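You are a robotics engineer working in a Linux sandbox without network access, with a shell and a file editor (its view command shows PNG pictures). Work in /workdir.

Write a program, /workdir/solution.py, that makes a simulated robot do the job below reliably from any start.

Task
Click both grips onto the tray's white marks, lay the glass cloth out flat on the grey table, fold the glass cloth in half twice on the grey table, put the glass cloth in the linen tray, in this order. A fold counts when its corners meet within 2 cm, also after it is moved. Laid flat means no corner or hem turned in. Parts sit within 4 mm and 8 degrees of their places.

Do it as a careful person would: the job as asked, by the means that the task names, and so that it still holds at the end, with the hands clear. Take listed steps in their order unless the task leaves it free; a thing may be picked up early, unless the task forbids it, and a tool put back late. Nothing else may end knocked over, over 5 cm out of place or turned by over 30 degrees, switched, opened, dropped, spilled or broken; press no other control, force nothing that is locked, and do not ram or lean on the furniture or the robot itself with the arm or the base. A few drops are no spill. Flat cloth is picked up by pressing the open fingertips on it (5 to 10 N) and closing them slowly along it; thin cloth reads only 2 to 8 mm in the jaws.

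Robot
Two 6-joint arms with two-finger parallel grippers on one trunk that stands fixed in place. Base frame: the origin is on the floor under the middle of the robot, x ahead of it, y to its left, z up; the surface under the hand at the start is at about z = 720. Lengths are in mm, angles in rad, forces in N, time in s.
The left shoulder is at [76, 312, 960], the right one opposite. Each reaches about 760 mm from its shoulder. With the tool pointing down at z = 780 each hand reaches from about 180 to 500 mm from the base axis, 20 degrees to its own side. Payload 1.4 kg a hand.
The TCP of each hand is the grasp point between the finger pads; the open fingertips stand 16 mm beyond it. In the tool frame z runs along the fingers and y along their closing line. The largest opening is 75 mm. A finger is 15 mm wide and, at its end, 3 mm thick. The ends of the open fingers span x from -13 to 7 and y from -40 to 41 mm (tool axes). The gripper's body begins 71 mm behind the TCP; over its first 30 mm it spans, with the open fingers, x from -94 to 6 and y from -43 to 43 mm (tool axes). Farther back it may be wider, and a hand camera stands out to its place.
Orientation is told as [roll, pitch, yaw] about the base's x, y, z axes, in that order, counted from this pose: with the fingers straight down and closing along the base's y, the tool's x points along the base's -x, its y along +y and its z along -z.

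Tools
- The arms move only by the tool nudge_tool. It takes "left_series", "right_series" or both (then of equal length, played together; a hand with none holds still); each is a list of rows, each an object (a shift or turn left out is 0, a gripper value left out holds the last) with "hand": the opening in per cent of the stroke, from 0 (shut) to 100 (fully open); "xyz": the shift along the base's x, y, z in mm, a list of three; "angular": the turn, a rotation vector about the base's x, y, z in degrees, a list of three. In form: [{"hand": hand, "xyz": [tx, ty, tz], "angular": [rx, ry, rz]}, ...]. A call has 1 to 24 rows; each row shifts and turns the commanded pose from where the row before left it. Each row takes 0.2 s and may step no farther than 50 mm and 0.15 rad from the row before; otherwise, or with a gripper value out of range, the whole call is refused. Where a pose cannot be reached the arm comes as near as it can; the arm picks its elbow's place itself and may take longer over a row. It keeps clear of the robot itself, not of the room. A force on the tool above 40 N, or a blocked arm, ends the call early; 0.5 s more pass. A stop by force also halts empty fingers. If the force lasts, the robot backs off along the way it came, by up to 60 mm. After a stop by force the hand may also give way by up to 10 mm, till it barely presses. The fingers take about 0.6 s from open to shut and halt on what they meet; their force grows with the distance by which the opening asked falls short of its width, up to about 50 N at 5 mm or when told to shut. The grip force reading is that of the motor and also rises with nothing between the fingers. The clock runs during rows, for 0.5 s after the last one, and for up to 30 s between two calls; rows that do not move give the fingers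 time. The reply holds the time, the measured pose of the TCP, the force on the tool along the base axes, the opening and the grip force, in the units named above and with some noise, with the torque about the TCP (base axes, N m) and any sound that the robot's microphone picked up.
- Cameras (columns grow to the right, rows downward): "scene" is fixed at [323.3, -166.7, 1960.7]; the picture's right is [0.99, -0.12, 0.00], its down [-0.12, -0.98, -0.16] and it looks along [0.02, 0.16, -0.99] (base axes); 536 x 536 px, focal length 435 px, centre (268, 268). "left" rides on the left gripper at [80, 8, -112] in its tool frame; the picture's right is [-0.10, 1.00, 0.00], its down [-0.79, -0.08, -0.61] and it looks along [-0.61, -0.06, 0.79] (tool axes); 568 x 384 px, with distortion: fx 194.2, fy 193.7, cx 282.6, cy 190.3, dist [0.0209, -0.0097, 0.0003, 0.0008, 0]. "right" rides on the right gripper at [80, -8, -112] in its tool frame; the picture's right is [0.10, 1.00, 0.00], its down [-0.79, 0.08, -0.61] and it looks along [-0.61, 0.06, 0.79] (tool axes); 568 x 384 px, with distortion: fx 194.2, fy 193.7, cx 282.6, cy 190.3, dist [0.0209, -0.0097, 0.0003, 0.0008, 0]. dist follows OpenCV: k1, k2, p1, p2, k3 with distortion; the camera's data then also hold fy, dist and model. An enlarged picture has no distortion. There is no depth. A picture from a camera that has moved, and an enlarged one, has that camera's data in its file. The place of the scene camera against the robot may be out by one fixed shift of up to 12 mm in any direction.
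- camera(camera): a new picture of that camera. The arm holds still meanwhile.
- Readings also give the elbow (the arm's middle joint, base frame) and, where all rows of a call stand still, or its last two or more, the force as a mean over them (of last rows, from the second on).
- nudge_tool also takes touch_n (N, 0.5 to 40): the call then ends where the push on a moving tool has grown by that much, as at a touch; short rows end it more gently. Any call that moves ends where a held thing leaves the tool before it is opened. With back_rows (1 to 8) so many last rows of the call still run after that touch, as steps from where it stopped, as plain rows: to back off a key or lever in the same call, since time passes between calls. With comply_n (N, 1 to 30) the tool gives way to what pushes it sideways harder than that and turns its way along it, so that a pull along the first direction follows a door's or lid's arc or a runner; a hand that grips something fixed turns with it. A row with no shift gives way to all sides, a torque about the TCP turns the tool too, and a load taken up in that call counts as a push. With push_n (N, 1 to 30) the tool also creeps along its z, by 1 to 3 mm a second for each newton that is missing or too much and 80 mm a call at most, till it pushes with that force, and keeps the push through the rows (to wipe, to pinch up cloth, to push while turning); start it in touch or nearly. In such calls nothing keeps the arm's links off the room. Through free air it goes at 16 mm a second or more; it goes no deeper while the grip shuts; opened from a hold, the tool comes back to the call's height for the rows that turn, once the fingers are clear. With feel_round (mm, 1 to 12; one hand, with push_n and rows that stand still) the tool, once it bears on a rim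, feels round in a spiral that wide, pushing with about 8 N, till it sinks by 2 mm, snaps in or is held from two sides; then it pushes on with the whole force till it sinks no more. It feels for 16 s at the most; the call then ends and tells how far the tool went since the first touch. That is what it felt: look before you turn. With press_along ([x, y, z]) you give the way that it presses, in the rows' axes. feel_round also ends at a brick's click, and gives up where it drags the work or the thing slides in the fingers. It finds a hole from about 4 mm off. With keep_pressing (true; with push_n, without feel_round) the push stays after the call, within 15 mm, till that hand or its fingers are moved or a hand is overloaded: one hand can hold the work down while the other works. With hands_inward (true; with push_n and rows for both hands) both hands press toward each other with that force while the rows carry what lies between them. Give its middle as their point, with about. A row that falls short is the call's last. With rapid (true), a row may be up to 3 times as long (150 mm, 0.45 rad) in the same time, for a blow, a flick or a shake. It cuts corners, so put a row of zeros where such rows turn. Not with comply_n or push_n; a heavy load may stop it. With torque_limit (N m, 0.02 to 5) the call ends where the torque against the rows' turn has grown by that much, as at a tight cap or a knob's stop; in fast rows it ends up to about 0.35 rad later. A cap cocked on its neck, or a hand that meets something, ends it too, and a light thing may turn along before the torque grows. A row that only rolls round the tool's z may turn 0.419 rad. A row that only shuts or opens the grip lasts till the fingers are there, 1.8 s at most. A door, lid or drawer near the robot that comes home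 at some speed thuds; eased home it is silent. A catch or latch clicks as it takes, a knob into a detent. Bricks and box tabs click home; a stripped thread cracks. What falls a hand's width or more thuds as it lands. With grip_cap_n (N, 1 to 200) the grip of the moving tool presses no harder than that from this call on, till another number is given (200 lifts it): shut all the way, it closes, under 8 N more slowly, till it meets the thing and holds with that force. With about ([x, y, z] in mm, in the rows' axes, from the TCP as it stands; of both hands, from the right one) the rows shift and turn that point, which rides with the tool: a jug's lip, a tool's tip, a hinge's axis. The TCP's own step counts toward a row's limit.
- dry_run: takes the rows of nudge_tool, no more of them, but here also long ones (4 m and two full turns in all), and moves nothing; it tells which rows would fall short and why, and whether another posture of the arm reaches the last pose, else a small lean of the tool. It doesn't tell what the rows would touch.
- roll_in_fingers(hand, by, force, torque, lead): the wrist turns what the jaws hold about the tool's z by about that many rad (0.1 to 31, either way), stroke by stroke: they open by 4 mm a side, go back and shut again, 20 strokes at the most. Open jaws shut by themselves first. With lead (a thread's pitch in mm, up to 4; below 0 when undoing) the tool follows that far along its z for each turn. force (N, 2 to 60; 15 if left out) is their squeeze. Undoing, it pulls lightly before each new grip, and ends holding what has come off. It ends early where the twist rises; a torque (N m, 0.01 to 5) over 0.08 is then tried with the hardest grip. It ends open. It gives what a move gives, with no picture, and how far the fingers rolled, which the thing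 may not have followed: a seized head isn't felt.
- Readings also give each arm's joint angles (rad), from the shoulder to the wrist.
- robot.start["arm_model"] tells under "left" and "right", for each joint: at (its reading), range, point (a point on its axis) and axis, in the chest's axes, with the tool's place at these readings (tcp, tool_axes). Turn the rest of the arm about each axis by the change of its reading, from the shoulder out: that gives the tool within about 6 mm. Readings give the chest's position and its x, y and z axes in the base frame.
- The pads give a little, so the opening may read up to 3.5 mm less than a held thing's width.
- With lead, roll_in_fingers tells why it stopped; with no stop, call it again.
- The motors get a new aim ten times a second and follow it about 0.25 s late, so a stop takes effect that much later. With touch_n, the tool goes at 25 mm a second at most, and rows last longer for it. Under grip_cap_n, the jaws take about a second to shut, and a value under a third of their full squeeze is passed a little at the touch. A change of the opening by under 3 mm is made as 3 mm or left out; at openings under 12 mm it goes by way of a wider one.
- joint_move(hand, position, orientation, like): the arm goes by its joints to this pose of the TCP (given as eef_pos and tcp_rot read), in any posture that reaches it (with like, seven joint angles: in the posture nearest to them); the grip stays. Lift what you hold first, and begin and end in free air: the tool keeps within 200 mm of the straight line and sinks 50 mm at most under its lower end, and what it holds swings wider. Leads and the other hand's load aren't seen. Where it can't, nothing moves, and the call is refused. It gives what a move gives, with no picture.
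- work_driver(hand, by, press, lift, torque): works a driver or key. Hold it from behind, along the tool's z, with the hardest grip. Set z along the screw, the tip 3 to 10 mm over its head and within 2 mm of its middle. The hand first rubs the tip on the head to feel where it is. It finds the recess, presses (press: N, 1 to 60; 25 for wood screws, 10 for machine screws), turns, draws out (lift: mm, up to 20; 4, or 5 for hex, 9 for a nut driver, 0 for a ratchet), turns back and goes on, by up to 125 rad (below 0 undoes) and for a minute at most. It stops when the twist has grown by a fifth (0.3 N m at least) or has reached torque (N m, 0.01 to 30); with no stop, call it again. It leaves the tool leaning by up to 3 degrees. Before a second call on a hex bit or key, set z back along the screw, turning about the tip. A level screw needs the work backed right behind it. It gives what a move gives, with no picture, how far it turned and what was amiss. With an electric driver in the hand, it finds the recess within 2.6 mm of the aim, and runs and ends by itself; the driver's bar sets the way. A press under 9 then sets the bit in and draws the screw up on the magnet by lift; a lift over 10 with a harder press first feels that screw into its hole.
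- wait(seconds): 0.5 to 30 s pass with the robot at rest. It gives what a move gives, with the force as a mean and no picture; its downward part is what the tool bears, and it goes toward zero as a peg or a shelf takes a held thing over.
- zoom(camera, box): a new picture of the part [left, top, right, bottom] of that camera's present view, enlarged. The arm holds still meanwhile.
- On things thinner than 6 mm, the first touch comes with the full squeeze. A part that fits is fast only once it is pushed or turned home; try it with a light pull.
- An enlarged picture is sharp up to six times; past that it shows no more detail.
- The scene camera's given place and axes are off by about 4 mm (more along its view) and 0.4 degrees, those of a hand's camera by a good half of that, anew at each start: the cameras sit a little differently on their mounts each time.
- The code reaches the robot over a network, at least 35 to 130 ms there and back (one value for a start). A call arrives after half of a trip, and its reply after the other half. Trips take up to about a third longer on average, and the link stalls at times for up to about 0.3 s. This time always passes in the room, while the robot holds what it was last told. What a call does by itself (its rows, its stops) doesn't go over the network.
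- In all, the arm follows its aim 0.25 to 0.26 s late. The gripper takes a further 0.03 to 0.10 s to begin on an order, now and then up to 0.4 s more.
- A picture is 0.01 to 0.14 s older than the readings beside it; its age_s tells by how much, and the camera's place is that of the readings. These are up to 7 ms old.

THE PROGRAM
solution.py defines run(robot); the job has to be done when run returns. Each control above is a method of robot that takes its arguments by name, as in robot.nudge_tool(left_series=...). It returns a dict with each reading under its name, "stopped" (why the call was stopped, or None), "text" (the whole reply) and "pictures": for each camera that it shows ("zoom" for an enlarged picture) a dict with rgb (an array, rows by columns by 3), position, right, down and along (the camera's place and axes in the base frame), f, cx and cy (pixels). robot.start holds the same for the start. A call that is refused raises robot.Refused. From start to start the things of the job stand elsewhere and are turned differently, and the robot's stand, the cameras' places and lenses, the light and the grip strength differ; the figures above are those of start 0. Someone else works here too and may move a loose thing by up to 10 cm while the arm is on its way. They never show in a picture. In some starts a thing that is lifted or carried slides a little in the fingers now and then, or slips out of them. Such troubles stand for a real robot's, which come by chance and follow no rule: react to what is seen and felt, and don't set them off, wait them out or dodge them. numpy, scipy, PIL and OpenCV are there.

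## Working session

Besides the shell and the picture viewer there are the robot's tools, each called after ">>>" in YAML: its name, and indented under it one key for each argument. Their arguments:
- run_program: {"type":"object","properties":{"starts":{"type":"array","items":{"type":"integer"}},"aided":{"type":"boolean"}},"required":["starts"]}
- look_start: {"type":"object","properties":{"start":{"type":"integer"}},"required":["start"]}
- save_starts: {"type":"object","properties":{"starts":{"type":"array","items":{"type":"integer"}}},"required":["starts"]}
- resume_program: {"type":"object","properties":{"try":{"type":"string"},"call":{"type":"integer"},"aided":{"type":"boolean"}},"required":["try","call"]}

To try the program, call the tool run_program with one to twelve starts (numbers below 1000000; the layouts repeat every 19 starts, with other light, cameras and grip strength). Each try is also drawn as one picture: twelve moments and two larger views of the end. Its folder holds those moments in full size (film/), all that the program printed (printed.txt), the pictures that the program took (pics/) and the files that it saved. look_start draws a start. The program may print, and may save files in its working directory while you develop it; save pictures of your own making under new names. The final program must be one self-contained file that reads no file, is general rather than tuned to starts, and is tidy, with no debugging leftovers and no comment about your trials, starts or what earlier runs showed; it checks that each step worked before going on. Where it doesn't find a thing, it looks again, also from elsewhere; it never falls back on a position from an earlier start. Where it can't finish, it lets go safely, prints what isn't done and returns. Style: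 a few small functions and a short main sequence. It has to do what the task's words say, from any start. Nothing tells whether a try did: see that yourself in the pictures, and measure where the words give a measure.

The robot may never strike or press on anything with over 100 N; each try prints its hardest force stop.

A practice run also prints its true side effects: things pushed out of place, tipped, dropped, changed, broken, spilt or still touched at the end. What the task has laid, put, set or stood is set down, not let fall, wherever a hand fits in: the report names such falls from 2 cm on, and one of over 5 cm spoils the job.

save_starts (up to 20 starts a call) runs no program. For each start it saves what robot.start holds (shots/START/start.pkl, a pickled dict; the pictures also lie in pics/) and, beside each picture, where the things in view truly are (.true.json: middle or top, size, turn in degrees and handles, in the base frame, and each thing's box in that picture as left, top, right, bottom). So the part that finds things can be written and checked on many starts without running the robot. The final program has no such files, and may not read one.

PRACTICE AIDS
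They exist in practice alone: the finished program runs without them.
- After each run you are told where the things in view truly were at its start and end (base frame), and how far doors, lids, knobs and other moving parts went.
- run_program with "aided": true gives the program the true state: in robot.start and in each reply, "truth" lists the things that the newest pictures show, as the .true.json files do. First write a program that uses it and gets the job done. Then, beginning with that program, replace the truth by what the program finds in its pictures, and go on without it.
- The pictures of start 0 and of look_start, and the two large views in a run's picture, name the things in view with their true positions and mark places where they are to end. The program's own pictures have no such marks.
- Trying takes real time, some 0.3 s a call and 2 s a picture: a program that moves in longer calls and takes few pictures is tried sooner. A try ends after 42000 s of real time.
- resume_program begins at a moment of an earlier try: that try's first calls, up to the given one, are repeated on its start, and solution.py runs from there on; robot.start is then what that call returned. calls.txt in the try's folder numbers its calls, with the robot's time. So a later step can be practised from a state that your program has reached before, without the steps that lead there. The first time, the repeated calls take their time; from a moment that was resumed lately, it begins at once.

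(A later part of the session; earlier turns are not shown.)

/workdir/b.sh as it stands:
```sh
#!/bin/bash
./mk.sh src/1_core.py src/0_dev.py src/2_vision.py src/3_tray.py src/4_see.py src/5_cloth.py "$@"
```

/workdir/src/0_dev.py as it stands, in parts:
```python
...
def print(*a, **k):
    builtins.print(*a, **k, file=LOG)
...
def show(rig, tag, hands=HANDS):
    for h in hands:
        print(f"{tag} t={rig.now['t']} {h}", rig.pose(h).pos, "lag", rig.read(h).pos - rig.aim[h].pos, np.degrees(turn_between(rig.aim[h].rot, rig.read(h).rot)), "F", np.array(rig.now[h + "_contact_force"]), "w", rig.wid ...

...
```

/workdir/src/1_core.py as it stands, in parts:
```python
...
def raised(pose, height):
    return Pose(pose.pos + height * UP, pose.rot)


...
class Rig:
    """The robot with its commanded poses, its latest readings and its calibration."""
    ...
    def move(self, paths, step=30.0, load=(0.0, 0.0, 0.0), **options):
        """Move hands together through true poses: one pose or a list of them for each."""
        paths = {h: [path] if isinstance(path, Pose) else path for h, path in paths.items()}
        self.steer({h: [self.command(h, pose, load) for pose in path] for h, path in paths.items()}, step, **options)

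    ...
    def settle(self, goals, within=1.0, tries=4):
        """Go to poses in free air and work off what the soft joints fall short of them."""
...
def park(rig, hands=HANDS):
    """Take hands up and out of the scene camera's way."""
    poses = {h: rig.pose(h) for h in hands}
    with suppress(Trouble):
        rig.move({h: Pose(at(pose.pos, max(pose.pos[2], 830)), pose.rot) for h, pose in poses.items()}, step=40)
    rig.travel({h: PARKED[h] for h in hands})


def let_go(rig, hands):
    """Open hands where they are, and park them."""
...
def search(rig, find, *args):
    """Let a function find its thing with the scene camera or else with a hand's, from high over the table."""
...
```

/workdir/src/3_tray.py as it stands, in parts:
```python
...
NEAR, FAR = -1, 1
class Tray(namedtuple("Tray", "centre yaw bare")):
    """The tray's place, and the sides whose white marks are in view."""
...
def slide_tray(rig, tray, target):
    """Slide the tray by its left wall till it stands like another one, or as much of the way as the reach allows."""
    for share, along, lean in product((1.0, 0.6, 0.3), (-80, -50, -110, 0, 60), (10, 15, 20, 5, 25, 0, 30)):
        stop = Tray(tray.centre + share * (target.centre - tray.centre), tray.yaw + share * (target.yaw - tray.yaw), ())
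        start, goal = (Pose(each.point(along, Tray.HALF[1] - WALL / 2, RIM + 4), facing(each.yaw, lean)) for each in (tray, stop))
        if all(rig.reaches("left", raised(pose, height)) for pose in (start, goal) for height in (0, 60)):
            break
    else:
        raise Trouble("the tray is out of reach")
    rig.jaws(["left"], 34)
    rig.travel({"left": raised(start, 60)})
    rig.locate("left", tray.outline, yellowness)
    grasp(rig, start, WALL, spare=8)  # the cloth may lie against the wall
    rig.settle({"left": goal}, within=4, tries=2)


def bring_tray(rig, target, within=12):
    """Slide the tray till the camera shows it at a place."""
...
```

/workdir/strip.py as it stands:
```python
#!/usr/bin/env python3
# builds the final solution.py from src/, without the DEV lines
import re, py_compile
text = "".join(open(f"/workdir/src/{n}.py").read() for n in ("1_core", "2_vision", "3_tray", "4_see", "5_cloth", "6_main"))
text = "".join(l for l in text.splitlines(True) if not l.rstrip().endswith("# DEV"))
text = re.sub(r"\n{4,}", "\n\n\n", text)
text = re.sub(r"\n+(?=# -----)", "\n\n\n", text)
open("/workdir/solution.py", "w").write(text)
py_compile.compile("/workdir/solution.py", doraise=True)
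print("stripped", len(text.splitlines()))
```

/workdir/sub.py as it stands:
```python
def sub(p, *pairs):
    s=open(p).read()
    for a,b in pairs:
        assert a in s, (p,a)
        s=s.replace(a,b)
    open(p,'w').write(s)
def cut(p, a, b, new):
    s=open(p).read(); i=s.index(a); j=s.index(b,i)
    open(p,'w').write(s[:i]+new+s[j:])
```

```bash
cd /workdir && for s in 536 194 543; do echo == $s; grep -v "locate#\|^   tray" runs/207_start$s/log.txt | cut -c1-220; done
```

```text
== 536
shift 35
plan 1.0 -80 10 [315.2 376.8 764. ] [350.2 376.8 764. ]
grasped t=14.0 left [312.7 376.6 762. ] lag [-0.7 -1.5 -1.7] [-0.2  0.4 -0.1] F [-0.4 -1.3  0.3] w 3.6
      true tray [([389.0, 260.0], -89.0)] joints [-17.7  20.  136.6  13.1  88.1 -16.2] trim [-2.   1.4 -0.2]
moved t=15.3 left [342.6 378.3 761.7] lag [-5.8  0.2 -2.1] [ 0.2  1.2 -1.2] F [-5.6 -0.2  0.6] w 3.6
      true tray [([416.0, 262.0], -91.0)] joints [-15.8  24.9 128.6  16.8  88.8 -15.5] trim [-2.   1.4 -0.2]
settled t=17.9 left [345.3 376.8 761.9] lag [-15.5  -0.4  -5.3] [ 0.6  3.3 -1.7] F [-3.5 -1.  -1.1] w 3.6
      true tray [([420.0, 262.0], -90.0)] joints [-15.5  25.1 128.1  16.8  89.  -14.4] trim [10.4  0.4  3.4]
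unloaded t=18.8 left [344.9 376.5 762. ] lag [-0.4 -0.3 -2. ] [ 0.2  0.1 -0.2] F [2.3 3.4 0.1] w 3.6
      true tray [([420.0, 262.0], -90.0)] joints [-15.3  25.1 128.2  16.9  89.2 -14.6] trim [10.4  0.4  3.4]
opened t=20.0 left [345.6 375.9 762.2] lag [ 0.3 -0.9 -1.7] [ 0.2  0.1 -0.3] F [-0.9  0.5 -1.2] w 39.6
      true tray [([420.0, 262.0], -90.0)] joints [-15.2  25.1 128.1  16.9  89.2 -14.5] trim [10.4  0.4  3.4]
parked t=23.4 left [170.9 518.3 957.7] lag [ 0.7 -1.8 -2.2] [-0.2  0.  -0. ] F [ 0.3 -0.3 -3.6] w 39.6
      true tray [([420.0, 262.0], -90.0)] joints [-60.1   2.6 106.8  69.5  91.  -29.2] trim [0. 0. 0.]
shift 5
plan 1.0 -80 10 [346.6 380.2 764. ] [351.6 380.2 764. ]
grasped t=31.7 left [348.1 378.7 764. ] lag [ 1.3 -1.3  0.2] [-0.2 -0.3 -0.2] F [-1.5 -1.   0.3] w 3.6
      true tray [([420.0, 262.0], -90.0)] joints [-16.1  24.4 128.6  15.6  88.  -15.4] trim [0. 0. 0.]
moved t=32.6 left [348.7 378.  763.9] lag [-3.1 -2.   0. ] [-0.3  0.5 -0.4] F [-4.5 -1.2  1.9] w 3.6
      true tray [([420.0, 262.0], -90.0)] joints [-15.9  25.  127.6  16.8  88.1 -15.3] trim [0. 0. 0.]
settled t=33.6 left [348.7 378.1 763.9] lag [-3.1 -1.9  0. ] [-0.3  0.5 -0.2] F [-3.4 -0.8  2.7] w 3.6
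      true tray [([420.0, 262.0], -90.0)] joints [-16.   25.  127.6  16.8  88.1 -15.3] trim [0. 0. 0.]
unloaded t=34.5 left [348.8 377.7 764.3] lag [ 0.1 -0.4 -1.6] [ 0.1  0.  -0.1] F [ 0.  -0.3 -0.6] w 3.6
      true tray [([420.0, 262.0], -90.0)] joints [-15.9  24.9 127.6  16.9  88.1 -15.3] trim [0. 0. 0.]
opened t=35.7 left [348.5 377.9 764.2] lag [-0.2 -0.2 -1.7] [ 0.1  0.1 -0.1] F [ 0.6  0.2 -0.7] w 39.6
      true tray [([420.0, 262.0], -90.0)] joints [-15.9  24.9 127.6  16.9  88.1 -15.3] trim [0. 0. 0.]
parked t=39.1 left [169.  518.9 959. ] lag [-1.3 -1.1 -0.8] [-0.2 -0.1  0.2] F [ 0.5  0.9 -1.8] w 39.6
      true tray [([420.0, 262.0], -90.0)] joints [-60.7   2.4 106.7  69.5  91.  -29.4] trim [0. 0. 0.]
== 194
shift 35
plan 1.0 -80 10 [309.7 381.2 764. ] [344.7 381.2 764. ]
grasped t=12.7 left [309.6 380.4 763.4] lag [ 1.7 -1.6 -0.1] [-0.3 -0.4 -0.2] F [-0.4 -1.4  1.1] w 3.7
      true tray [([389.0, 260.0], -90.0)] joints [-17.9  19.  137.9  12.   87.9 -16.3] trim [-1.9  0.9 -0.3]
moved t=14.0 left [312.7 378.6 763.4] lag [-30.3  -3.4  -0.6] [-0.2  5.9 -0.5] F [-8.9 -0.1  4.6] w 3.7
      true tray [([390.0, 260.0], -90.0)] joints [-16.2  23.7 131.   20.3  90.  -15.2] trim [-1.9  0.9 -0.3]
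settled t=16.5 left [319.3 379.1 762.5] lag [-76.5  -7.2  -2.9] [-0.7 16.3 -0.8] F [-16.4  -1.2  16.2] w 3.7
      true tray [([394.0, 261.0], -90.0)] joints [-16.   24.5 129.8  20.2  89.9 -14.9] trim [50.9  5.1  1.1]
unloaded t=18.0 left [316.9 380.1 763.8] lag [-2.4  1.  -0.8] [ 0.3  0.7 -0.3] F [ 1.5  0.4 -2.2] w 3.7
      true tray [([395.0, 261.0], -90.0)] joints [-16.   24.3 129.7  21.   90.4 -15.2] trim [50.9  5.1  1.1]
opened t=19.1 left [317.2 379.9 763.7] lag [-2.1  0.8 -0.9] [ 0.   0.6 -0.2] F [-0.4  0.5 -0.1] w 39.6
      true tray [([395.0, 261.0], -90.0)] joints [-16.1  24.3 129.7  20.9  90.1 -15.2] trim [50.9  5.1  1.1]
parked t=22.6 left [170.1 518.2 957.2] lag [-0.  -1.8 -2.6] [-0.4  0.1  0.3] F [ 1.3  0.1 -3.2] w 39.6
      true tray [([395.0, 261.0], -90.0)] joints [-59.8   2.1 107.7  69.   91.1 -29.1] trim [0. 0. 0.]
shift 35
plan 1.0 -80 10 [315.8 383.9 764. ] [350.8 383.9 764. ]
grasped t=30.6 left [315.4 383.2 764. ] lag [-0.6 -0.6  0.2] [-0.3 -0.3 -0.1] F [1.8 0.9 1.6] w 3.7
      true tray [([394.0, 263.0], -90.0)] joints [-18.   19.7 136.6  12.4  87.9 -17.1] trim [0. 0. 0.]
moved t=31.9 left [317.8 381.4 763.8] lag [-33.2  -2.5  -0.6] [-0.2  6.4 -0.3] F [-8.2  0.9  5. ] w 3.7
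      true tray [([394.0, 263.0], -90.0)] joints [-16.2  24.5 129.3  21.1  90.2 -15.7] trim [0. 0. 0.]
settled t=34.4 left [323.2 381.7 763.1] lag [-83.2  -6.5  -2.1] [-0.6 18.  -0.5] F [-15.1  -1.1  18.1] w 3.7
      true tray [([397.0, 263.0], -90.0)] joints [-16.   25.6 127.9  21.6  90.1 -15.4] trim [55.4  4.3  0.8]
unloaded t=36.1 left [319.6 383.6 764.1] lag [-3.6  1.9 -1. ] [0.2 0.7 0.1] F [-0.4 -1.7  0.6] w 3.7
      true tray [([398.0, 263.0], -90.0)] joints [-16.4  25.4 127.9  22.4  90.4 -15.7] trim [55.4  4.3  0.8]
opened t=37.2 left [320.1 383.4 764.2] lag [-3.1  1.7 -0.9] [0.1 0.6 0.1] F [ 0.6 -0.7  0.3] w 39.6
      true tray [([398.0, 263.0], -90.0)] joints [-16.4  25.4 127.9  22.4  90.3 -15.7] trim [55.4  4.3  0.8]
parked t=40.7 left [169.9 518.  957.3] lag [-0.2 -2.  -2.5] [-0.3  0.   0. ] F [ 1.7 -0.2 -3. ] w 39.6
      true tray [([398.0, 263.0], -90.0)] joints [-59.7   1.9 108.   68.8  91.1 -29.2] trim [0. 0. 0.]
== 543
shift 40
plan 1.0 -80 10 [299.  406.9 764. ] [339.  406.9 764. ]
grasped t=14.4 left [298.4 406.5 763.4] lag [0.7 0.1 0.8] [-0.1 -0.3  0. ] F [-0.6 -0.1  1. ] w 3.5
      true tray [([392.0, 298.0], -86.0)] joints [-23.9  21.1 134.6  15.2  88.3 -18.4] trim [-1.3 -0.5 -1.2]
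moved t=15.8 left [314.3 405.1 763.3] lag [-23.4  -1.4   0.8] [-0.3  4.7 -0.6] F [-9.  -0.6  4.9] w 3.5
      true tray [([404.0, 297.0], -87.0)] joints [-21.5  26.5 126.   22.9  90.2 -16.8] trim [-1.3 -0.5 -1.2]
settled t=18.5 left [319.2 405.1 763.2] lag [-59.1  -5.   -0.4] [-0.6 13.  -1.1] F [-11.4  -0.9  11.9] w 3.5
      true tray [([408.0, 297.0], -87.0)] joints [-21.1  26.9 125.4  22.6  90.2 -16.3] trim [39.3  3.  -0.2]
unloaded t=20.0 left [317.  405.6 764. ] lag [-2.2  0.5 -1.1] [ 0.2  0.5 -0.3] F [-2.9 -0.6  0.1] w 3.5
      true tray [([408.0, 297.0], -87.0)] joints [-21.2  26.8 125.4  23.1  90.5 -16.6] trim [39.3  3.  -0.2]
opened t=21.2 left [317.6 405.1 763.7] lag [-1.6  0.  -1.4] [0.1 0.4 0. ] F [-0.2  0.8 -0.1] w 39.8
      true tray [([408.0, 297.0], -87.0)] joints [-21.1  26.8 125.4  23.   90.5 -16.3] trim [39.3  3.  -0.2]
parked t=24.7 left [170.6 519.9 957.7] lag [ 0.6 -0.1 -2.2] [-0.2  0.1  0.2] F [ 0.6 -0.9 -3.2] w 39.8
      true tray [([408.0, 297.0], -87.0)] joints [-58.5   4.8 104.7  70.9  91.6 -26.7] trim [0. 0. 0.]
shift 20
plan 1.0 -80 10 [316.2 407.1 764. ] [336.2 407.1 764. ]
grasped t=34.2 left [316.9 406.2 764. ] lag [1.9 1.1 0.9] [ 0.2 -0.3  0.1] F [-0.6 -0.8  1.1] w 3.5
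      true tray [([408.0, 297.0], -87.0)] joints [-22.4  23.5 130.6  16.5  88.2 -17.5] trim [-1.3 -2.  -0.9]
moved t=35.4 left [318.1 405.5 764. ] lag [-16.9   0.3   1.1] [-0.   3.3 -0. ] F [-8.2 -1.   4.7] w 3.9
      true tray [([408.0, 297.0], -87.0)] joints [-21.5  25.9 126.7  21.2  89.5 -17. ] trim [-1.3 -2.  -0.9]
settled t=38.1 left [319.8 405.5 763.9] lag [-46.6  -2.6   0.9] [-0.6  9.7  0.1] F [-8.9  0.7  8.9] w 3.5
      true tray [([408.0, 297.0], -87.0)] joints [-21.3  26.3 126.1  21.5  89.6 -16.8] trim [30.1  0.9 -0.8]
unloaded t=39.5 left [317.8 406.7 764.9] lag [-2.   1.2 -1. ] [0.3 0.4 0.1] F [ 3.5  1.4 -1.5] w 3.5
      true tray [([408.0, 297.0], -87.0)] joints [-21.5  26.1 126.2  21.9  90.1 -16.9] trim [30.1  0.9 -0.8]
opened t=40.7 left [317.9 406.3 764.8] lag [-1.9  0.8 -1.1] [0.3 0.4 0.1] F [ 0.4  0.  -0.9] w 39.8
      true tray [([408.0, 297.0], -87.0)] joints [-21.4  26.2 126.2  21.9  90.  -16.8] trim [30.1  0.9 -0.8]
parked t=44.2 left [170.2 520.6 957.6] lag [ 0.2  0.6 -2.4] [-0.  -0.1  0. ] F [4.7 5.1 2.4] w 39.8
      true tray [([408.0, 297.0], -87.0)] joints [-58.5   4.7 104.9  70.6  91.6 -26.8] trim [0. 0. 0.]
```

```bash
cd /workdir && python3 - <<'EOF'
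from sub import sub
sub('src/3_tray.py',
("""    rig.settle({"left": goal}, within=4, tries=2)


def bring_tray""","""    rig.move({"left": raised(start, 6)})  # else the wrist, as it gives, wedges the tray against the table
    show(rig, "   lifted", ["left"])  # DEV
    rig.settle({"left": raised(goal, 5)}, within=4, tries=2)
    show(rig, f"   slid {start.pos} -> {goal.pos}", ["left"])  # DEV
    rig.move({"left": raised(goal, -1)})
    show(rig, "   set", ["left"])  # DEV


def bring_tray"""))
EOF
cat > dev/v4.py <<'EOF'

def run(robot):
    np.set_printoptions(precision=1, suppress=True, linewidth=200)
    rig = Rig(robot)
    park(rig)
    home = tray = search(rig, find_tray, [NEAR, FAR])
    for want in ((30, 0), (-15, 0), (15, 0), "far", (-13, 0), (13, 0), "home"):
        target = Tray(np.array([621., min(home.centre[1] + 30, 372)]), 0.0, ()) if want == "far" else home if want == "home" else tray._replace(centre=tray.centre + want)
        slide_tray(rig, tray, target)
        let_go(rig, ["left"])
        tray = search(rig, find_tray, [NEAR, FAR])
        print("RESULT", want, "miss", tray.centre - target.centre, round(tray.yaw - target.yaw, 1))
EOF
./b.sh dev/v4.py
```

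```text
built
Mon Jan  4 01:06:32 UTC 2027
```

>>> run_program:
  starts: [536,194,543,199,200,198]
  aided: true

```text
start 536: the program ran to its end; ended at 141 s after 134 calls; force stops 0; side effects: none; picture: runs/208_start536/film.png
truly, at the start (base frame, mm): linen tray middle [390.0, 259.0, 740.0], turned -89.0 degrees; tray grip middle [339.0, 278.0, 736.0], turned -89.0 degrees; tray grip middle [440.0, 240.0, 736.0], turned -89.0 degrees; glass cloth middle [439.0, -268.0, 738.0], its own corners [[384.0, -154.0, 721.0], [526.0, -178.0, 721.0], [432.0, -300.0, 743.0], [275.0, -360.0, 722.0]], 30% lying open; grey table top [547.0, -61.0, 720.0], turned -90.0 degrees; linen tray top [390.0, 259.0, 725.0], turned 1.0 degrees
truly, at the end (base frame, mm): linen tray middle [394.0, 266.0, 740.0], turned -88.0 degrees; tray grip middle [343.0, 285.0, 736.0], turned -88.0 degrees; tray grip middle [444.0, 248.0, 736.0], turned -88.0 degrees; glass cloth middle [439.0, -268.0, 738.0], its own corners [[384.0, -154.0, 721.0], [526.0, -178.0, 721.0], [432.0, -300.0, 743.0], [275.0, -360.0, 722.0]], 30% lying open; grey table top [547.0, -61.0, 720.0], turned -90.0 degrees; linen tray top [394.0, 266.0, 725.0], turned 2.0 degrees

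start 194: the program ran to its end; ended at 138 s after 135 calls; force stops 0; side effects: none; picture: runs/208_start194/film.png
truly, at the start (base frame, mm): linen tray middle [390.0, 259.0, 740.0], turned -89.0 degrees; tray grip middle [339.0, 278.0, 736.0], turned -89.0 degrees; tray grip middle [440.0, 240.0, 736.0], turned -89.0 degrees; glass cloth middle [439.0, -268.0, 738.0], its own corners [[384.0, -154.0, 721.0], [526.0, -178.0, 721.0], [432.0, -300.0, 743.0], [275.0, -360.0, 722.0]], 30% lying open; grey table top [547.0, -61.0, 720.0], turned -90.0 degrees; linen tray top [390.0, 259.0, 725.0], turned 1.0 degrees
truly, at the end (base frame, mm): linen tray middle [395.0, 263.0, 740.0], turned -89.0 degrees; tray grip middle [344.0, 282.0, 736.0], turned -89.0 degrees; tray grip middle [445.0, 244.0, 736.0], turned -89.0 degrees; glass cloth middle [439.0, -268.0, 738.0], its own corners [[384.0, -154.0, 721.0], [526.0, -178.0, 721.0], [432.0, -300.0, 743.0], [275.0, -360.0, 722.0]], 30% lying open; grey table top [547.0, -61.0, 720.0], turned -90.0 degrees; linen tray top [395.0, 263.0, 725.0], turned 1.0 degrees

start 543: the program ran to its end; ended at 157 s after 142 calls; force stops 0; side effects: none; picture: runs/208_start543/film.png
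truly, at the start (base frame, mm): linen tray middle [392.0, 298.0, 740.0], turned -86.0 degrees; tray grip middle [341.0, 314.0, 736.0], turned -86.0 degrees; tray grip middle [443.0, 281.0, 736.0], turned -86.0 degrees; glass cloth middle [439.0, -218.0, 738.0], its own corners [[384.0, -104.0, 721.0], [526.0, -128.0, 721.0], [432.0, -250.0, 743.0], [275.0, -310.0, 722.0]], 30% lying open; grey table top [547.0, -11.0, 720.0], turned -90.0 degrees; linen tray top [392.0, 298.0, 725.0], turned 4.0 degrees
truly, at the end (base frame, mm): linen tray middle [393.0, 302.0, 740.0], turned -86.0 degrees; tray grip middle [344.0, 319.0, 736.0], turned -88.0 degrees; tray grip middle [445.0, 285.0, 736.0], turned -86.0 degrees; glass cloth middle [439.0, -218.0, 738.0], its own corners [[384.0, -104.0, 721.0], [526.0, -128.0, 721.0], [432.0, -250.0, 743.0], [275.0, -310.0, 722.0]], 30% lying open; grey table top [547.0, -11.0, 720.0], turned -90.0 degrees; linen tray top [393.0, 302.0, 725.0], turned 4.0 degrees

start 199: the program ran to its end; ended at 143 s after 136 calls; force stops 0; side effects: none; picture: runs/208_start199/film.png
truly, at the start (base frame, mm): linen tray middle [505.0, 218.0, 740.0], turned -92.0 degrees; tray grip middle [456.0, 240.0, 736.0], turned -92.0 degrees; tray grip middle [555.0, 196.0, 736.0], turned -92.0 degrees; glass cloth middle [539.0, -318.0, 738.0], its own corners [[484.0, -204.0, 721.0], [626.0, -228.0, 721.0], [532.0, -350.0, 743.0], [375.0, -410.0, 722.0]], 30% lying open; grey table top [647.0, -111.0, 720.0], turned -90.0 degrees; linen tray top [505.0, 218.0, 725.0], turned -2.0 degrees
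truly, at the end (base frame, mm): linen tray middle [508.0, 222.0, 740.0], turned -91.0 degrees; tray grip middle [460.0, 242.0, 736.0], turned -91.0 degrees; tray grip middle [557.0, 201.0, 736.0], turned -91.0 degrees; glass cloth middle [539.0, -318.0, 738.0], its own corners [[484.0, -204.0, 721.0], [626.0, -228.0, 721.0], [532.0, -350.0, 743.0], [375.0, -410.0, 722.0]], 30% lying open; grey table top [647.0, -111.0, 720.0], turned -90.0 degrees; linen tray top [508.0, 222.0, 725.0], turned -1.0 degrees

start 200: the program ran to its end; ended at 131 s after 136 calls; force stops 0; side effects: none; picture: runs/208_start200/film.png
truly, at the start (base frame, mm): linen tray middle [401.0, 353.0, 740.0], turned -92.0 degrees; tray grip middle [352.0, 375.0, 736.0], turned -92.0 degrees; tray grip middle [450.0, 331.0, 736.0], turned -92.0 degrees; glass cloth middle [439.0, -168.0, 738.0], its own corners [[384.0, -54.0, 721.0], [526.0, -78.0, 721.0], [432.0, -200.0, 743.0], [275.0, -260.0, 722.0]], 30% lying open; grey table top [547.0, 39.0, 720.0], turned -90.0 degrees; linen tray top [401.0, 353.0, 725.0], turned -2.0 degrees
truly, at the end (base frame, mm): linen tray middle [396.0, 354.0, 740.0], turned -93.0 degrees; tray grip middle [348.0, 377.0, 736.0], turned -92.0 degrees; tray grip middle [445.0, 332.0, 736.0], turned -93.0 degrees; glass cloth middle [439.0, -168.0, 738.0], its own corners [[384.0, -54.0, 721.0], [526.0, -78.0, 721.0], [432.0, -200.0, 743.0], [275.0, -260.0, 722.0]], 30% lying open; grey table top [547.0, 39.0, 720.0], turned -90.0 degrees; linen tray top [396.0, 354.0, 725.0], turned -3.0 degrees

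start 198: the program ran to its end; ended at 131 s after 127 calls; force stops 0; side effects: none; picture: runs/208_start198/film.png
truly, at the start (base frame, mm): linen tray middle [446.0, 254.0, 740.0], turned -87.0 degrees; tray grip middle [395.0, 271.0, 736.0], turned -87.0 degrees; tray grip middle [497.0, 237.0, 736.0], turned -87.0 degrees; glass cloth middle [489.0, -268.0, 738.0], its own corners [[434.0, -154.0, 721.0], [576.0, -178.0, 721.0], [482.0, -300.0, 743.0], [325.0, -360.0, 722.0]], 30% lying open; grey table top [597.0, -61.0, 720.0], turned -90.0 degrees; linen tray top [446.0, 254.0, 725.0], turned 3.0 degrees
truly, at the end (base frame, mm): linen tray middle [447.0, 257.0, 740.0], turned -86.0 degrees; tray grip middle [396.0, 273.0, 736.0], turned -86.0 degrees; tray grip middle [498.0, 240.0, 736.0], turned -86.0 degrees; glass cloth middle [489.0, -268.0, 738.0], its own corners [[434.0, -154.0, 721.0], [576.0, -178.0, 721.0], [482.0, -300.0, 743.0], [325.0, -360.0, 722.0]], 30% lying open; grey table top [597.0, -61.0, 720.0], turned -90.0 degrees; linen tray top [447.0, 257.0, 725.0], turned 4.0 degrees
```

```bash
cd /workdir && for s in 536 194 543 199 200 198; do echo == $s; grep "RESULT" runs/208_start$s/log.txt | cut -c1-220; done;  grep -v "locate#\|^   tray" runs/208_start194/log.txt | cut -c1-220
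```

```text
== 536
RESULT (30, 0) miss [-4.   1.2] -1.0
RESULT (-15, 0) miss [-0.4  5.9] 0.1
RESULT (15, 0) miss [-1.3  2.6] -0.5
RESULT far miss [-6.1  1.6] -0.8
RESULT (-13, 0) miss [1.5 1.6] 0.4
RESULT (13, 0) miss [-4.7  4.1] -0.5
RESULT home miss [4.5 7.2] 1.2
== 194
RESULT (30, 0) miss [-2.2  2.5] -0.6
RESULT (-15, 0) miss [0.9 4. ] 0.4
RESULT (15, 0) miss [-1.3  3. ] -0.7
RESULT far miss [-5.8 -0.7] -1.3
RESULT (-13, 0) miss [1.7 3.5] 0.2
RESULT (13, 0) miss [-3.   3.3] -0.9
RESULT home miss [5.  4.2] 0.6
== 543
RESULT (30, 0) miss [-4.  -1.2] -0.8
RESULT (-15, 0) miss [2.3 1.7] 1.0
RESULT (15, 0) miss [-1.2  0.7] -0.7
RESULT far miss [-9.  1.] -1.9
RESULT (-13, 0) miss [-0.8  3.2] -0.2
RESULT (13, 0) miss [-3.9  1.9] -0.7
RESULT home miss [1.9 4.3] -0.0
== 199
RESULT (30, 0) miss [-1.3  0.6] -0.2
RESULT (-15, 0) miss [-4.   1.5] -0.4
RESULT (15, 0) miss [-2.9 -1.1] -0.5
RESULT far miss [-2.4 -6. ] -1.0
RESULT (-13, 0) miss [-0.1  1.3] 0.4
RESULT (13, 0) miss [-1.9  0.7] -0.5
RESULT home miss [2.3 4.1] 1.2
== 200
RESULT (30, 0) miss [-2.2  3.6] -0.2
RESULT (-15, 0) miss [-1.8  2.7] -0.1
RESULT (15, 0) miss [-2.   3.2] -0.7
RESULT far miss [-32.2   3.9] -0.6
RESULT (-13, 0) miss [1.2 2.3] -0.1
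RESULT (13, 0) miss [-3.   4.4] -0.3
RESULT home miss [-4.7  1.4] -0.7
== 198
RESULT (30, 0) miss [-7.3 -0.3] -1.4
RESULT (-15, 0) miss [1.7 0.9] 0.2
RESULT (15, 0) miss [-5.5  1. ] -0.7
RESULT far miss [-7.  -2.5] -2.0
RESULT (-13, 0) miss [1.6 1.1] 0.7
RESULT (13, 0) miss [-2.7  1.6] -0.7
RESULT home miss [1.1 3. ] 0.4
   lifted t=12.6 left [309.  380.  765.9] lag [-0.9 -1.2 -3.9] [-0.1  0.2  0.1] F [ 0.8 -0.1 -4.7] w 3.7
   slid [309.7 381.2 764. ] -> [339.7 381.2 764. ] t=15.6 left [336.9 379.8 767.7] lag [-10.5  -0.7  -4.4] [ 0.2  2.  -1.7] F [-4.   0.1  0.6] w 3.7
   set t=16.4 left [339.7 380.9 764.5] lag [-7.7  0.5 -1.5] [ 0.2  1.4 -1.6] F [-3.7 -1.1  1.6] w 3.7
RESULT (30, 0) miss [-2.2  2.5] -0.6
   lifted t=30.1 left [338.5 383.1 764.9] lag [-0.3 -1.4 -4.8] [-0.1 -0.3 -0.1] F [ 0.5 -0.8 -5. ] w 3.7
   slid [338.8 384.5 764. ] -> [323.8 384.5 764. ] t=31.9 left [322.3 385.4 767.8] lag [ 0.2  0.5 -4.8] [ 0.2 -0.3  0.7] F [ 2.1  0.6 -2.1] w 4.4
   set t=32.7 left [321.9 385.6 767.1] lag [-0.2  0.7  0.5] [ 0.2 -0.2  0.8] F [ 0.4 -0.4  0.9] w 3.7
RESULT (-15, 0) miss [0.9 4. ] 0.4
   lifted t=47.2 left [322.6 385.8 764.1] lag [-0.6 -1.  -4.4] [ 0.1 -0.  -0.1] F [ 1.5  0.  -4.5] w 3.7
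   slid [323.8 387.9 764. ] -> [338.8 387.9 764. ] t=49.9 left [336.  388.  767.2] lag [-10.2  -0.8  -5.3] [ 0.3  2.3 -1.5] F [ 0.3  0.2 -3.6] w 3.7
   set t=50.7 left [338.7 388.9 764.1] lag [-7.5  0.1 -2.3] [ 0.4  1.8 -1.5] F [-2.4  0.   0. ] w 3.7
RESULT (15, 0) miss [-1.3  3. ] -0.7
   lifted t=65.2 left [338.6 390.6 765. ] lag [ 0.7  1.1 -4.2] [ 0.  -0.3 -0.1] F [ 0.8  0.8 -4.1] w 3.7
   slid [339.  391.9 764. ] -> [541.  412.3 764. ] t=69.4 left [539.2 411.  765.7] lag [-2.2  0.4 -5.8] [-0.2  0.6 -2.3] F [-5.1 -0.8 -1.4] w 3.7
   set t=70.2 left [539.2 411.  764.8] lag [-2.2  0.4 -0.7] [-0.2  0.6 -2.3] F [0.5 0.1 0.6] w 3.7
RESULT far miss [-5.8 -0.7] -1.3
   lifted t=87.2 left [537.5 412.6 763.2] lag [ 0.8  1.2 -5. ] [ 0.  -0.2  0.1] F [-3.2 -0.5 -1.6] w 3.7
   slid [538.1 413.4 764. ] -> [525.1 413.4 764. ] t=89.6 left [524.1 413.4 765.6] lag [  4.4   1.3 -11.2] [ 0.2 -0.9  0.7] F [ 4.8  0.4 -3.9] w 3.7
   set t=90.4 left [524.2 413.5 764. ] lag [ 4.5  1.4 -6.8] [ 0.3 -1.   0.8] F [ 2.1  0.5 -2.1] w 3.7
RESULT (-13, 0) miss [1.7 3.5] 0.2
   lifted t=106.7 left [526.2 416.9 764. ] lag [ 0.8  1.9 -4.6] [ 0.  -0.1 -0.2] F [-11.9  -3.5  -0.4] w 3.7
   slid [526.3 416.6 764. ] -> [539.3 416.6 764. ] t=109.1 left [536.6 415.9 767.8] lag [-6.4  0.4 -8.1] [ 0.   1.6 -1.3] F [-0.1  0.7 -2.5] w 3.7
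   set t=109.9 left [537.7 417.1 765.4] lag [-5.3  1.6 -4.5] [ 0.1  1.3 -1.2] F [-1.3 -0.1 -1. ] w 3.7
RESULT (13, 0) miss [-3.   3.3] -0.9
   lifted t=127.5 left [537.2 418.5 761.1] lag [ 1.  -0.5 -7. ] [-0.2 -0.1  0.1] F [ 2.2  2.3 -4. ] w 3.7
   slid [538.3 421.1 764. ] -> [309.7 381.2 764. ] t=132.3 left [309.4 382.  769.5] lag [ 2.6  2.2 -3.6] [ 0.4 -0.2  1.6] F [ 5.9  1.2 -0.3] w 3.7
   set t=133.1 left [309.3 381.5 768.4] lag [2.5 1.7 1.3] [ 0.4 -0.2  1.6] F [ 0.6 -0.5  5.4] w 3.7
RESULT home miss [5.  4.2] 0.6
```

```bash
cd /workdir && grep -v "locate#" runs/208_start200/log.txt | cut -c1-220 | sed -n 14,24p; grep -h "^   set" runs/208_start*/log.txt | awk '{print}' | sed 's/.*left \[\([^]]*\)\].*lag.*/\1/' | awk '{printf "%s ", $3}'; echo;  grep -h "^   lifted" runs/208_start*/log.txt | sed 's/.*left \[\([^]]*\)\] lag.*/\1/' | awk '{printf "%s ", $3}'
```

```text
   set t=50.5 left [358.  491.4 763.6] lag [-3.9  3.1 -0.9] [ 0.9  0.9 -0.9] F [-2.4 -0.3 -0.2] w 3.7
   tray [429.8 366.7] -3.19 [([425.0, 362.0, 740.0], -3.0)]
RESULT (15, 0) miss [-2.   3.2] -0.7
   lifted t=64.7 left [355.7 492.9 762.9] lag [ 1.1 -0.5 -6.5] [0.2 0.2 0.1] F [ 0.2  1.  -3.8] w 3.7
   slid [356.7 493.9 764. ] -> [541. 495. 764.] t=69.5 left [534.3 494.6 768.9] lag [-24.5  -2.8   0.9] [-0.2  5.5 -1.8] F [-16.3  -7.2   4.2] w 3.7
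   set t=70.3 left [534.6 494.7 768.6] lag [-24.2  -2.7   6.6] [-0.2  5.4 -1.8] F [-11.   -3.6   4.8] w 3.7
   tray [588.8 375.9] -0.64 [([585.0, 371.0, 740.0], -1.0)]
RESULT far miss [-32.2   3.9] -0.6
   lifted t=86.0 left [509.2 498.4 763.7] lag [ 0.3 -1.2 -3.1] [ 0.6 -0.1 -0. ] F [ 0.1 -0.5  0.1] w 3.7
   slid [510.2 499.8 764. ] -> [497.2 499.8 764. ] t=88.2 left [496.1 501.  765.9] lag [ 4.4  1.4 -9. ] [ 0.9 -0.6  0.5] F [ 0.1 -0.7 -3. ] w 3.7
   set t=89.0 left [496.6 501.1 764.9] lag [ 4.9  1.5 -4. ] [ 1.1 -0.6  0.5] F [ 1.2  0.8 -1.7] w 3.7
764.5 767.1 764.1 764.8 764. 765.4 768.4 764.7 765.4 765.2 765.8 764.2 764.5 766. 762.6 766. 764.5 765.3 765.5 764.8 764.8 764.9 766.1 763.6 768.6 764.9 762.9 766. 763.7 766.5 763.3 764.2 765.5 762.8 764.9 764.6 764.2 763.8 765.5 764.8 765.1 766.3 
765.9 764.9 764.1 765. 763.2 764. 761.1 765.7 764.3 766. 765.1 764. 763.8 764.1 762.5 759.6 763.9 763.7 764. 764.1 763.9 762.7 763.8 762.9 762.9 763.7 763.6 761.7 764.7 763.6 764. 764.6 763.8 764.2 764.4 764.2 765. 764.5 764.2 760. 763. 762.4 
```

```bash
cd /workdir && python3 - <<'EOF'
from sub import sub
sub('src/3_tray.py',("raised(start, 6)})  # else","raised(start, 11)})  # else"),("raised(goal, 5)}, within=4","raised(goal, 8)}, within=4"),("raised(goal, -1)})\n    show","raised(goal, -3)})\n    show"))
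sub('dev/v4.py',('(-13, 0), (13, 0), "home")','(13, 0), "home", "far", "home")'))
EOF
./b.sh dev/v4.py
```

```text
built
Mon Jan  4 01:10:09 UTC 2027
```

>>> run_program:
  starts: [536,194,543,199,200,198]
  aided: true

```text
start 536: the program ran to its end; ended at 168 s after 154 calls; force stops 0; side effects: none; picture: runs/209_start536/film.png
truly, at the start (base frame, mm): linen tray middle [390.0, 259.0, 740.0], turned -89.0 degrees; tray grip middle [339.0, 278.0, 736.0], turned -89.0 degrees; tray grip middle [440.0, 240.0, 736.0], turned -89.0 degrees; glass cloth middle [439.0, -268.0, 738.0], its own corners [[384.0, -154.0, 721.0], [526.0, -178.0, 721.0], [432.0, -300.0, 743.0], [275.0, -360.0, 722.0]], 30% lying open; grey table top [547.0, -61.0, 720.0], turned -90.0 degrees; linen tray top [390.0, 259.0, 725.0], turned 1.0 degrees
truly, at the end (base frame, mm): linen tray middle [389.0, 262.0, 740.0], turned -89.0 degrees; tray grip middle [338.0, 282.0, 736.0], turned -89.0 degrees; tray grip middle [439.0, 243.0, 736.0], turned -89.0 degrees; glass cloth middle [439.0, -268.0, 738.0], its own corners [[384.0, -154.0, 721.0], [526.0, -178.0, 721.0], [432.0, -300.0, 743.0], [275.0, -360.0, 722.0]], 30% lying open; grey table top [547.0, -61.0, 720.0], turned -90.0 degrees; linen tray top [389.0, 262.0, 725.0], turned 1.0 degrees

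start 194: the program ran to its end; ended at 167 s after 159 calls; force stops 0; side effects: none; picture: runs/209_start194/film.png
truly, at the start (base frame, mm): linen tray middle [390.0, 259.0, 740.0], turned -89.0 degrees; tray grip middle [339.0, 278.0, 736.0], turned -89.0 degrees; tray grip middle [440.0, 240.0, 736.0], turned -89.0 degrees; glass cloth middle [439.0, -268.0, 738.0], its own corners [[384.0, -154.0, 721.0], [526.0, -178.0, 721.0], [432.0, -300.0, 743.0], [275.0, -360.0, 722.0]], 30% lying open; grey table top [547.0, -61.0, 720.0], turned -90.0 degrees; linen tray top [390.0, 259.0, 725.0], turned 1.0 degrees
truly, at the end (base frame, mm): linen tray middle [413.0, 265.0, 740.0], turned -88.0 degrees; tray grip middle [362.0, 283.0, 736.0], turned -87.0 degrees; tray grip middle [464.0, 247.0, 736.0], turned -88.0 degrees; glass cloth middle [439.0, -268.0, 738.0], its own corners [[384.0, -154.0, 721.0], [526.0, -178.0, 721.0], [432.0, -300.0, 743.0], [275.0, -360.0, 722.0]], 30% lying open; grey table top [547.0, -61.0, 720.0], turned -90.0 degrees; linen tray top [413.0, 265.0, 725.0], turned 2.0 degrees

start 543: the program ran to its end; ended at 178 s after 157 calls; force stops 0; side effects: none; picture: runs/209_start543/film.png
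truly, at the start (base frame, mm): linen tray middle [392.0, 298.0, 740.0], turned -86.0 degrees; tray grip middle [341.0, 314.0, 736.0], turned -86.0 degrees; tray grip middle [443.0, 281.0, 736.0], turned -86.0 degrees; glass cloth middle [439.0, -218.0, 738.0], its own corners [[384.0, -104.0, 721.0], [526.0, -128.0, 721.0], [432.0, -250.0, 743.0], [275.0, -310.0, 722.0]], 30% lying open; grey table top [547.0, -11.0, 720.0], turned -90.0 degrees; linen tray top [392.0, 298.0, 725.0], turned 4.0 degrees
truly, at the end (base frame, mm): linen tray middle [396.0, 304.0, 740.0], turned -85.0 degrees; tray grip middle [344.0, 320.0, 736.0], turned -85.0 degrees; tray grip middle [447.0, 289.0, 736.0], turned -85.0 degrees; glass cloth middle [439.0, -218.0, 738.0], its own corners [[384.0, -104.0, 721.0], [526.0, -128.0, 721.0], [432.0, -250.0, 743.0], [275.0, -310.0, 722.0]], 30% lying open; grey table top [547.0, -11.0, 720.0], turned -90.0 degrees; linen tray top [396.0, 304.0, 725.0], turned 5.0 degrees

start 199: the program ran to its end; ended at 171 s after 160 calls; force stops 0; side effects: none; picture: runs/209_start199/film.png
truly, at the start (base frame, mm): linen tray middle [505.0, 218.0, 740.0], turned -92.0 degrees; tray grip middle [456.0, 240.0, 736.0], turned -92.0 degrees; tray grip middle [555.0, 196.0, 736.0], turned -92.0 degrees; glass cloth middle [539.0, -318.0, 738.0], its own corners [[484.0, -204.0, 721.0], [626.0, -228.0, 721.0], [532.0, -350.0, 743.0], [375.0, -410.0, 722.0]], 30% lying open; grey table top [647.0, -111.0, 720.0], turned -90.0 degrees; linen tray top [505.0, 218.0, 725.0], turned -2.0 degrees
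truly, at the end (base frame, mm): linen tray middle [505.0, 221.0, 740.0], turned -91.0 degrees; tray grip middle [457.0, 242.0, 736.0], turned -95.0 degrees; tray grip middle [553.0, 201.0, 736.0], turned -93.0 degrees; glass cloth middle [539.0, -318.0, 738.0], its own corners [[484.0, -204.0, 721.0], [626.0, -228.0, 721.0], [532.0, -350.0, 743.0], [375.0, -410.0, 722.0]], 30% lying open; grey table top [647.0, -111.0, 720.0], turned -90.0 degrees; linen tray top [505.0, 221.0, 725.0], turned -1.0 degrees

start 200: the program ran to its end; ended at 160 s after 158 calls; force stops 0; side effects: none; picture: runs/209_start200/film.png
truly, at the start (base frame, mm): linen tray middle [401.0, 353.0, 740.0], turned -92.0 degrees; tray grip middle [352.0, 375.0, 736.0], turned -92.0 degrees; tray grip middle [450.0, 331.0, 736.0], turned -92.0 degrees; glass cloth middle [439.0, -168.0, 738.0], its own corners [[384.0, -54.0, 721.0], [526.0, -78.0, 721.0], [432.0, -200.0, 743.0], [275.0, -260.0, 722.0]], 30% lying open; grey table top [547.0, 39.0, 720.0], turned -90.0 degrees; linen tray top [401.0, 353.0, 725.0], turned -2.0 degrees
truly, at the end (base frame, mm): linen tray middle [400.0, 354.0, 740.0], turned -93.0 degrees; tray grip middle [351.0, 377.0, 736.0], turned -93.0 degrees; tray grip middle [449.0, 331.0, 736.0], turned -93.0 degrees; glass cloth middle [439.0, -168.0, 738.0], its own corners [[384.0, -54.0, 721.0], [526.0, -78.0, 721.0], [432.0, -200.0, 743.0], [275.0, -260.0, 722.0]], 30% lying open; grey table top [547.0, 39.0, 720.0], turned -90.0 degrees; linen tray top [400.0, 354.0, 725.0], turned -3.0 degrees

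start 198: the program ran to its end; ended at 152 s after 145 calls; force stops 0; side effects: none; picture: runs/209_start198/film.png
truly, at the start (base frame, mm): linen tray middle [446.0, 254.0, 740.0], turned -87.0 degrees; tray grip middle [395.0, 271.0, 736.0], turned -87.0 degrees; tray grip middle [497.0, 237.0, 736.0], turned -87.0 degrees; glass cloth middle [489.0, -268.0, 738.0], its own corners [[434.0, -154.0, 721.0], [576.0, -178.0, 721.0], [482.0, -300.0, 743.0], [325.0, -360.0, 722.0]], 30% lying open; grey table top [597.0, -61.0, 720.0], turned -90.0 degrees; linen tray top [446.0, 254.0, 725.0], turned 3.0 degrees
truly, at the end (base frame, mm): linen tray middle [448.0, 259.0, 740.0], turned -86.0 degrees; tray grip middle [397.0, 275.0, 736.0], turned -86.0 degrees; tray grip middle [499.0, 242.0, 736.0], turned -86.0 degrees; glass cloth middle [489.0, -268.0, 738.0], its own corners [[434.0, -154.0, 721.0], [576.0, -178.0, 721.0], [482.0, -300.0, 743.0], [325.0, -360.0, 722.0]], 30% lying open; grey table top [597.0, -61.0, 720.0], turned -90.0 degrees; linen tray top [448.0, 259.0, 725.0], turned 4.0 degrees
```

```bash
cd /workdir && for s in 536 194 543 199 200 198; do echo == $s; grep "RESULT" runs/209_start$s/log.txt | cut -c1-220; done; grep -h "^   set" runs/209_start*/log.txt | sed 's/.*left \[\([^]]*\)\] lag.*/\1/' | awk '{printf "%s ", $3}'; echo; grep -h "^   slid" runs/209_start*/log.txt | sed 's/.* F //' | tr '\n' ' '
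```

```text
== 536
RESULT (30, 0) miss [1.7 3.3] -0.2
RESULT (-15, 0) miss [-0.8  6.2] -0.2
RESULT (15, 0) miss [-1.   2.8] -0.6
RESULT far miss [-1.8  2.2] -0.3
RESULT (13, 0) miss [-2.2  4. ] -0.3
RESULT home miss [2.2 6.4] 0.1
RESULT far miss [-0.2  4.2] -0.2
RESULT home miss [-0.6  3.4] 0.1
== 194
RESULT (30, 0) miss [-3.3  2.6] -0.7
RESULT (-15, 0) miss [-3.6  4.7] 0.1
RESULT (15, 0) miss [1.2 3.7] -0.4
RESULT far miss [-2.7  0.3] -1.0
RESULT (13, 0) miss [-2.1  3.8] -0.7
RESULT home miss [0.6 4.4] -0.7
RESULT far miss [-3.3  1.1] -0.6
RESULT home miss [23.3  6.2] 1.7
== 543
RESULT (30, 0) miss [-1.5  0.1] -0.6
RESULT (-15, 0) miss [-0.6  3.3] 0.2
RESULT (15, 0) miss [-0.8  1.2] -0.7
RESULT far miss [-4.2  0.4] -0.6
RESULT (13, 0) miss [-1.4  2.7] -0.7
RESULT home miss [0.1 3.9] -0.9
RESULT far miss [-4.1  0.9] -0.5
RESULT home miss [4.2 6.5] 0.9
== 199
RESULT (30, 0) miss [-2.  -0.2] -0.3
RESULT (-15, 0) miss [-3.   1.9] 0.0
RESULT (15, 0) miss [-1.1 -1.1] -0.4
RESULT far miss [-1.5 -3.3] -0.3
RESULT (13, 0) miss [-0.8  0.4] -0.7
RESULT home miss [-1.8  1.5] -0.2
RESULT far miss [-0.4 -2.2] -0.8
RESULT home miss [0.3 3.2] 0.4
== 200
RESULT (30, 0) miss [-0.1  3.5] -0.1
RESULT (-15, 0) miss [-3.8  1.7] -1.0
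RESULT (15, 0) miss [-0.9  2.2] -0.4
RESULT far miss [-7.7 -0. ] -1.1
RESULT (13, 0) miss [-0.   3.3] -0.3
RESULT home miss [2.3 6.3] 0.3
RESULT far miss [-5.5  0.4] -1.1
RESULT home miss [-0.8  1.5] -0.7
== 198
RESULT (30, 0) miss [-1.5 -0.4] -1.5
RESULT (-15, 0) miss [1.4 1.9] 0.5
RESULT (15, 0) miss [0.4 0.7] -0.8
RESULT far miss [-1.2 -0.3] -1.3
RESULT (13, 0) miss [-2.3  1.5] -0.5
RESULT home miss [-3.9  2.7] -0.5
RESULT far miss [-3.7 -1.8] -1.4
RESULT home miss [1.9 4.7] 0.7
763.6 764. 765.1 763.9 763.1 763.9 764.3 769.4 764.1 765.9 764.5 766.1 761.2 765.2 764.9 764.2 763.3 766.8 763.6 765.1 763.1 766.1 764.7 766.9 763.3 766. 763.7 763.7 762.4 765.3 763.6 764.5 763.4 764.9 763.9 763.1 765.3 765.2 763.8 763.6 764.7 763.8 764. 765.6 761.9 763.6 764.8 764.2 
[-1.4 -1.  -2. ] w 3.7 [ 6.5  1.7 -7.1] w 3.7 [-5.3 -0.9 -3.7] w 3.7 [-12.   -3.5  -2.1] w 3.7 [ 1.1  0.7 -3.4] w 3.7 [-2.5 -1.4 -4.9] w 3.7 [-1.8  0.7 -1.7] w 3.7 [ 4.5 -0.4 -4.6] w 3.7 [-2.2  0.8 -2. ] w 3.6 [ 1.6  0.3 -4.8] w 3.6 [-2.5  1.2 -2.1] w 3.6 [-7.2 -0.3 -1.1] w 3.6 [13.6  3.1 -4.7] w 3.9 [ 0.8  0.  -5.6] w 3.9 [-7.9 -0.5 -1.9] w 3.9 [ 0.2  0.  -4.2] w 3.6 [ 0.5  0.7 -3.6] w 3.8 [-4.2  0.  -4.2] w 3.8 [-0.7  0.7 -3.3] w 3.8 [ 2.6 -1.9 -3.2] w 3.8 [-12.3  -0.8  -1.4] w 3.8 [-2.1  1.  -3.2] w 3.8 [-11.7  -2.6  -1.3] w 3.8 [ 2.4  1.3 -5. ] w 3.8 [-3.7 -2.9 -2.5] w 3.7 [ 5.3  2.  -6.3] w 3.7 [ 0.2  0.4 -4.7] w 3.7 [ 2.6  1.5 -2.8] w 3.7 [13.9  7.4 -4.7] w 3.7 [ 5.2  2.8 -6.4] w 3.7 [-0.3  0.2 -2.9] w 3.7 [ 0.1  0.3 -5.3] w 3.7 [-2.2  0.6 -3.3] w 3.6 [ 2.7  0.5 -6.3] w 3.6 [-1.3  0.5 -3.4] w 3.6 [ 5.6  2.  -3.2] w 3.6 [-14.9  -3.4  -1.8] w 3.6 [-2.6 -1.  -4.3] w 3.6 [ 6.2  1.7 -3. ] w 3.6 [ 0.   1.5 -0.8] w 3.6 [ 3.   3.7 -4.7] w 3.9 [ 6.7  1.4 -6.9] w 3.9 [-5.9 -0.5 -2. ] w 3.5 [-0.9 -0.5 -2.9] w 3.9 [-13.1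  -3.5  -3.2] w 3.9 [-0.2 -1.3 -5. ] w 3.9 [-3.5 -0.6 -1.1] w 3.9 [ 2.   0.9 -3.1] w 3.9 
```

```bash
cd /workdir && tail -12 runs/209_start194/log.txt | cut -c1-250; tail -22 runs/209_start194/calls.txt
```

```text
   locate#7 left chg [ 1.5 -0.4  0.1] [ 0.  -0.3 -0. ] err [ 0.7 -5.7 -0.7] [-1.7  1.4 -0.7] sd [0.4 0.4 1. ] [0.2 0.2 0.2] fit 440 / 793 chi 0.2
   lifted t=132.7 left [308.1 385.9 769.6] lag [-3.8  0.9 -4.4] [ 0.1  0.4 -0. ] F [-0.1 -0.5 -5.7] w 3.7
   slid [311.8 386.6 764. ] -> [541.  412.3 764. ] t=138.1 left [538.5 411.1 768. ] lag [-8.6 -0.4 -9.4] [-0.2  1.9 -2.2] F [-1.8  0.7 -1.7] w 3.7
   set t=138.8 left [540.5 411.1 764.3] lag [-6.6 -0.4 -2. ] [ 0.   1.3 -2.2] F [ 5.2  0.9 -0.2] w 3.7
   tray [617.7 290.4] -0.63 [([617.0, 290.0, 740.0], -1.0)]
RESULT far miss [-3.3  1.1] -0.6
   locate#8 left chg [-1.3  0.7  0. ] [-0.   0.3  0.1] err [ 1.1 -4.9 -1.2] [-1.6  1.3 -0.7] sd [0.4 0.5 1.2] [0.3 0.2 0.1] fit 438 / 807 chi 0.2
   lifted t=156.1 left [537.7 412.5 761.3] lag [ -1.2   0.8 -10.1] [-0.1 -0.   0. ] F [ 5.1  1.2 -4.2] w 3.7
   slid [539.  414.3 764. ] -> [309.8 381.2 764. ] t=160.7 left [312.2 381.3 770.8] lag [12.8  3.4  1. ] [ 0.5 -3.1  2.5] F [ 4.5 -0.4 -4.6] w 3.7
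   set t=161.5 left [312.7 381.4 769.4] lag [13.3  3.5 10.6] [ 0.5 -3.3  2.5] F [ 1.  -1.1  8.9] w 3.7
   tray [414.7 265.5] 2.49 [([413.0, 265.0, 740.0], 2.0)]
RESULT home miss [23.3  6.2] 1.7
138 144.8 s nudge_tool
139 144.9 s zoom
140 145.0 s zoom
141 146.4 s nudge_tool
142 149.4 s nudge_tool
143 149.7 s camera
144 150.6 s nudge_tool
145 151.7 s nudge_tool
146 152.5 s nudge_tool
147 153.5 s nudge_tool
148 154.3 s nudge_tool
149 155.3 s nudge_tool
150 156.1 s nudge_tool
151 159.9 s nudge_tool
152 160.7 s nudge_tool
153 161.5 s nudge_tool
154 162.3 s nudge_tool
155 163.3 s nudge_tool
156 164.3 s nudge_tool
157 166.5 s nudge_tool
158 166.6 s zoom
159 166.7 s zoom
```

```bash
cd /workdir && ./strip.py; python3 dev/unused.py; grep -n "DEV\|truth" solution.py; cp solution.py final_v4.py; diff final_v3.py final_v4.py
```

```text
stripped 1499
local outline {'view'}
undefined set()
long []
743c743,745
<     rig.settle({"left": goal}, within=4, tries=2)
---
>     rig.move({"left": raised(start, 11)})  # else the wrist, as it gives, wedges the tray against the table
>     rig.settle({"left": raised(goal, 8)}, within=4, tries=2)
>     rig.move({"left": raised(goal, -3)})
```

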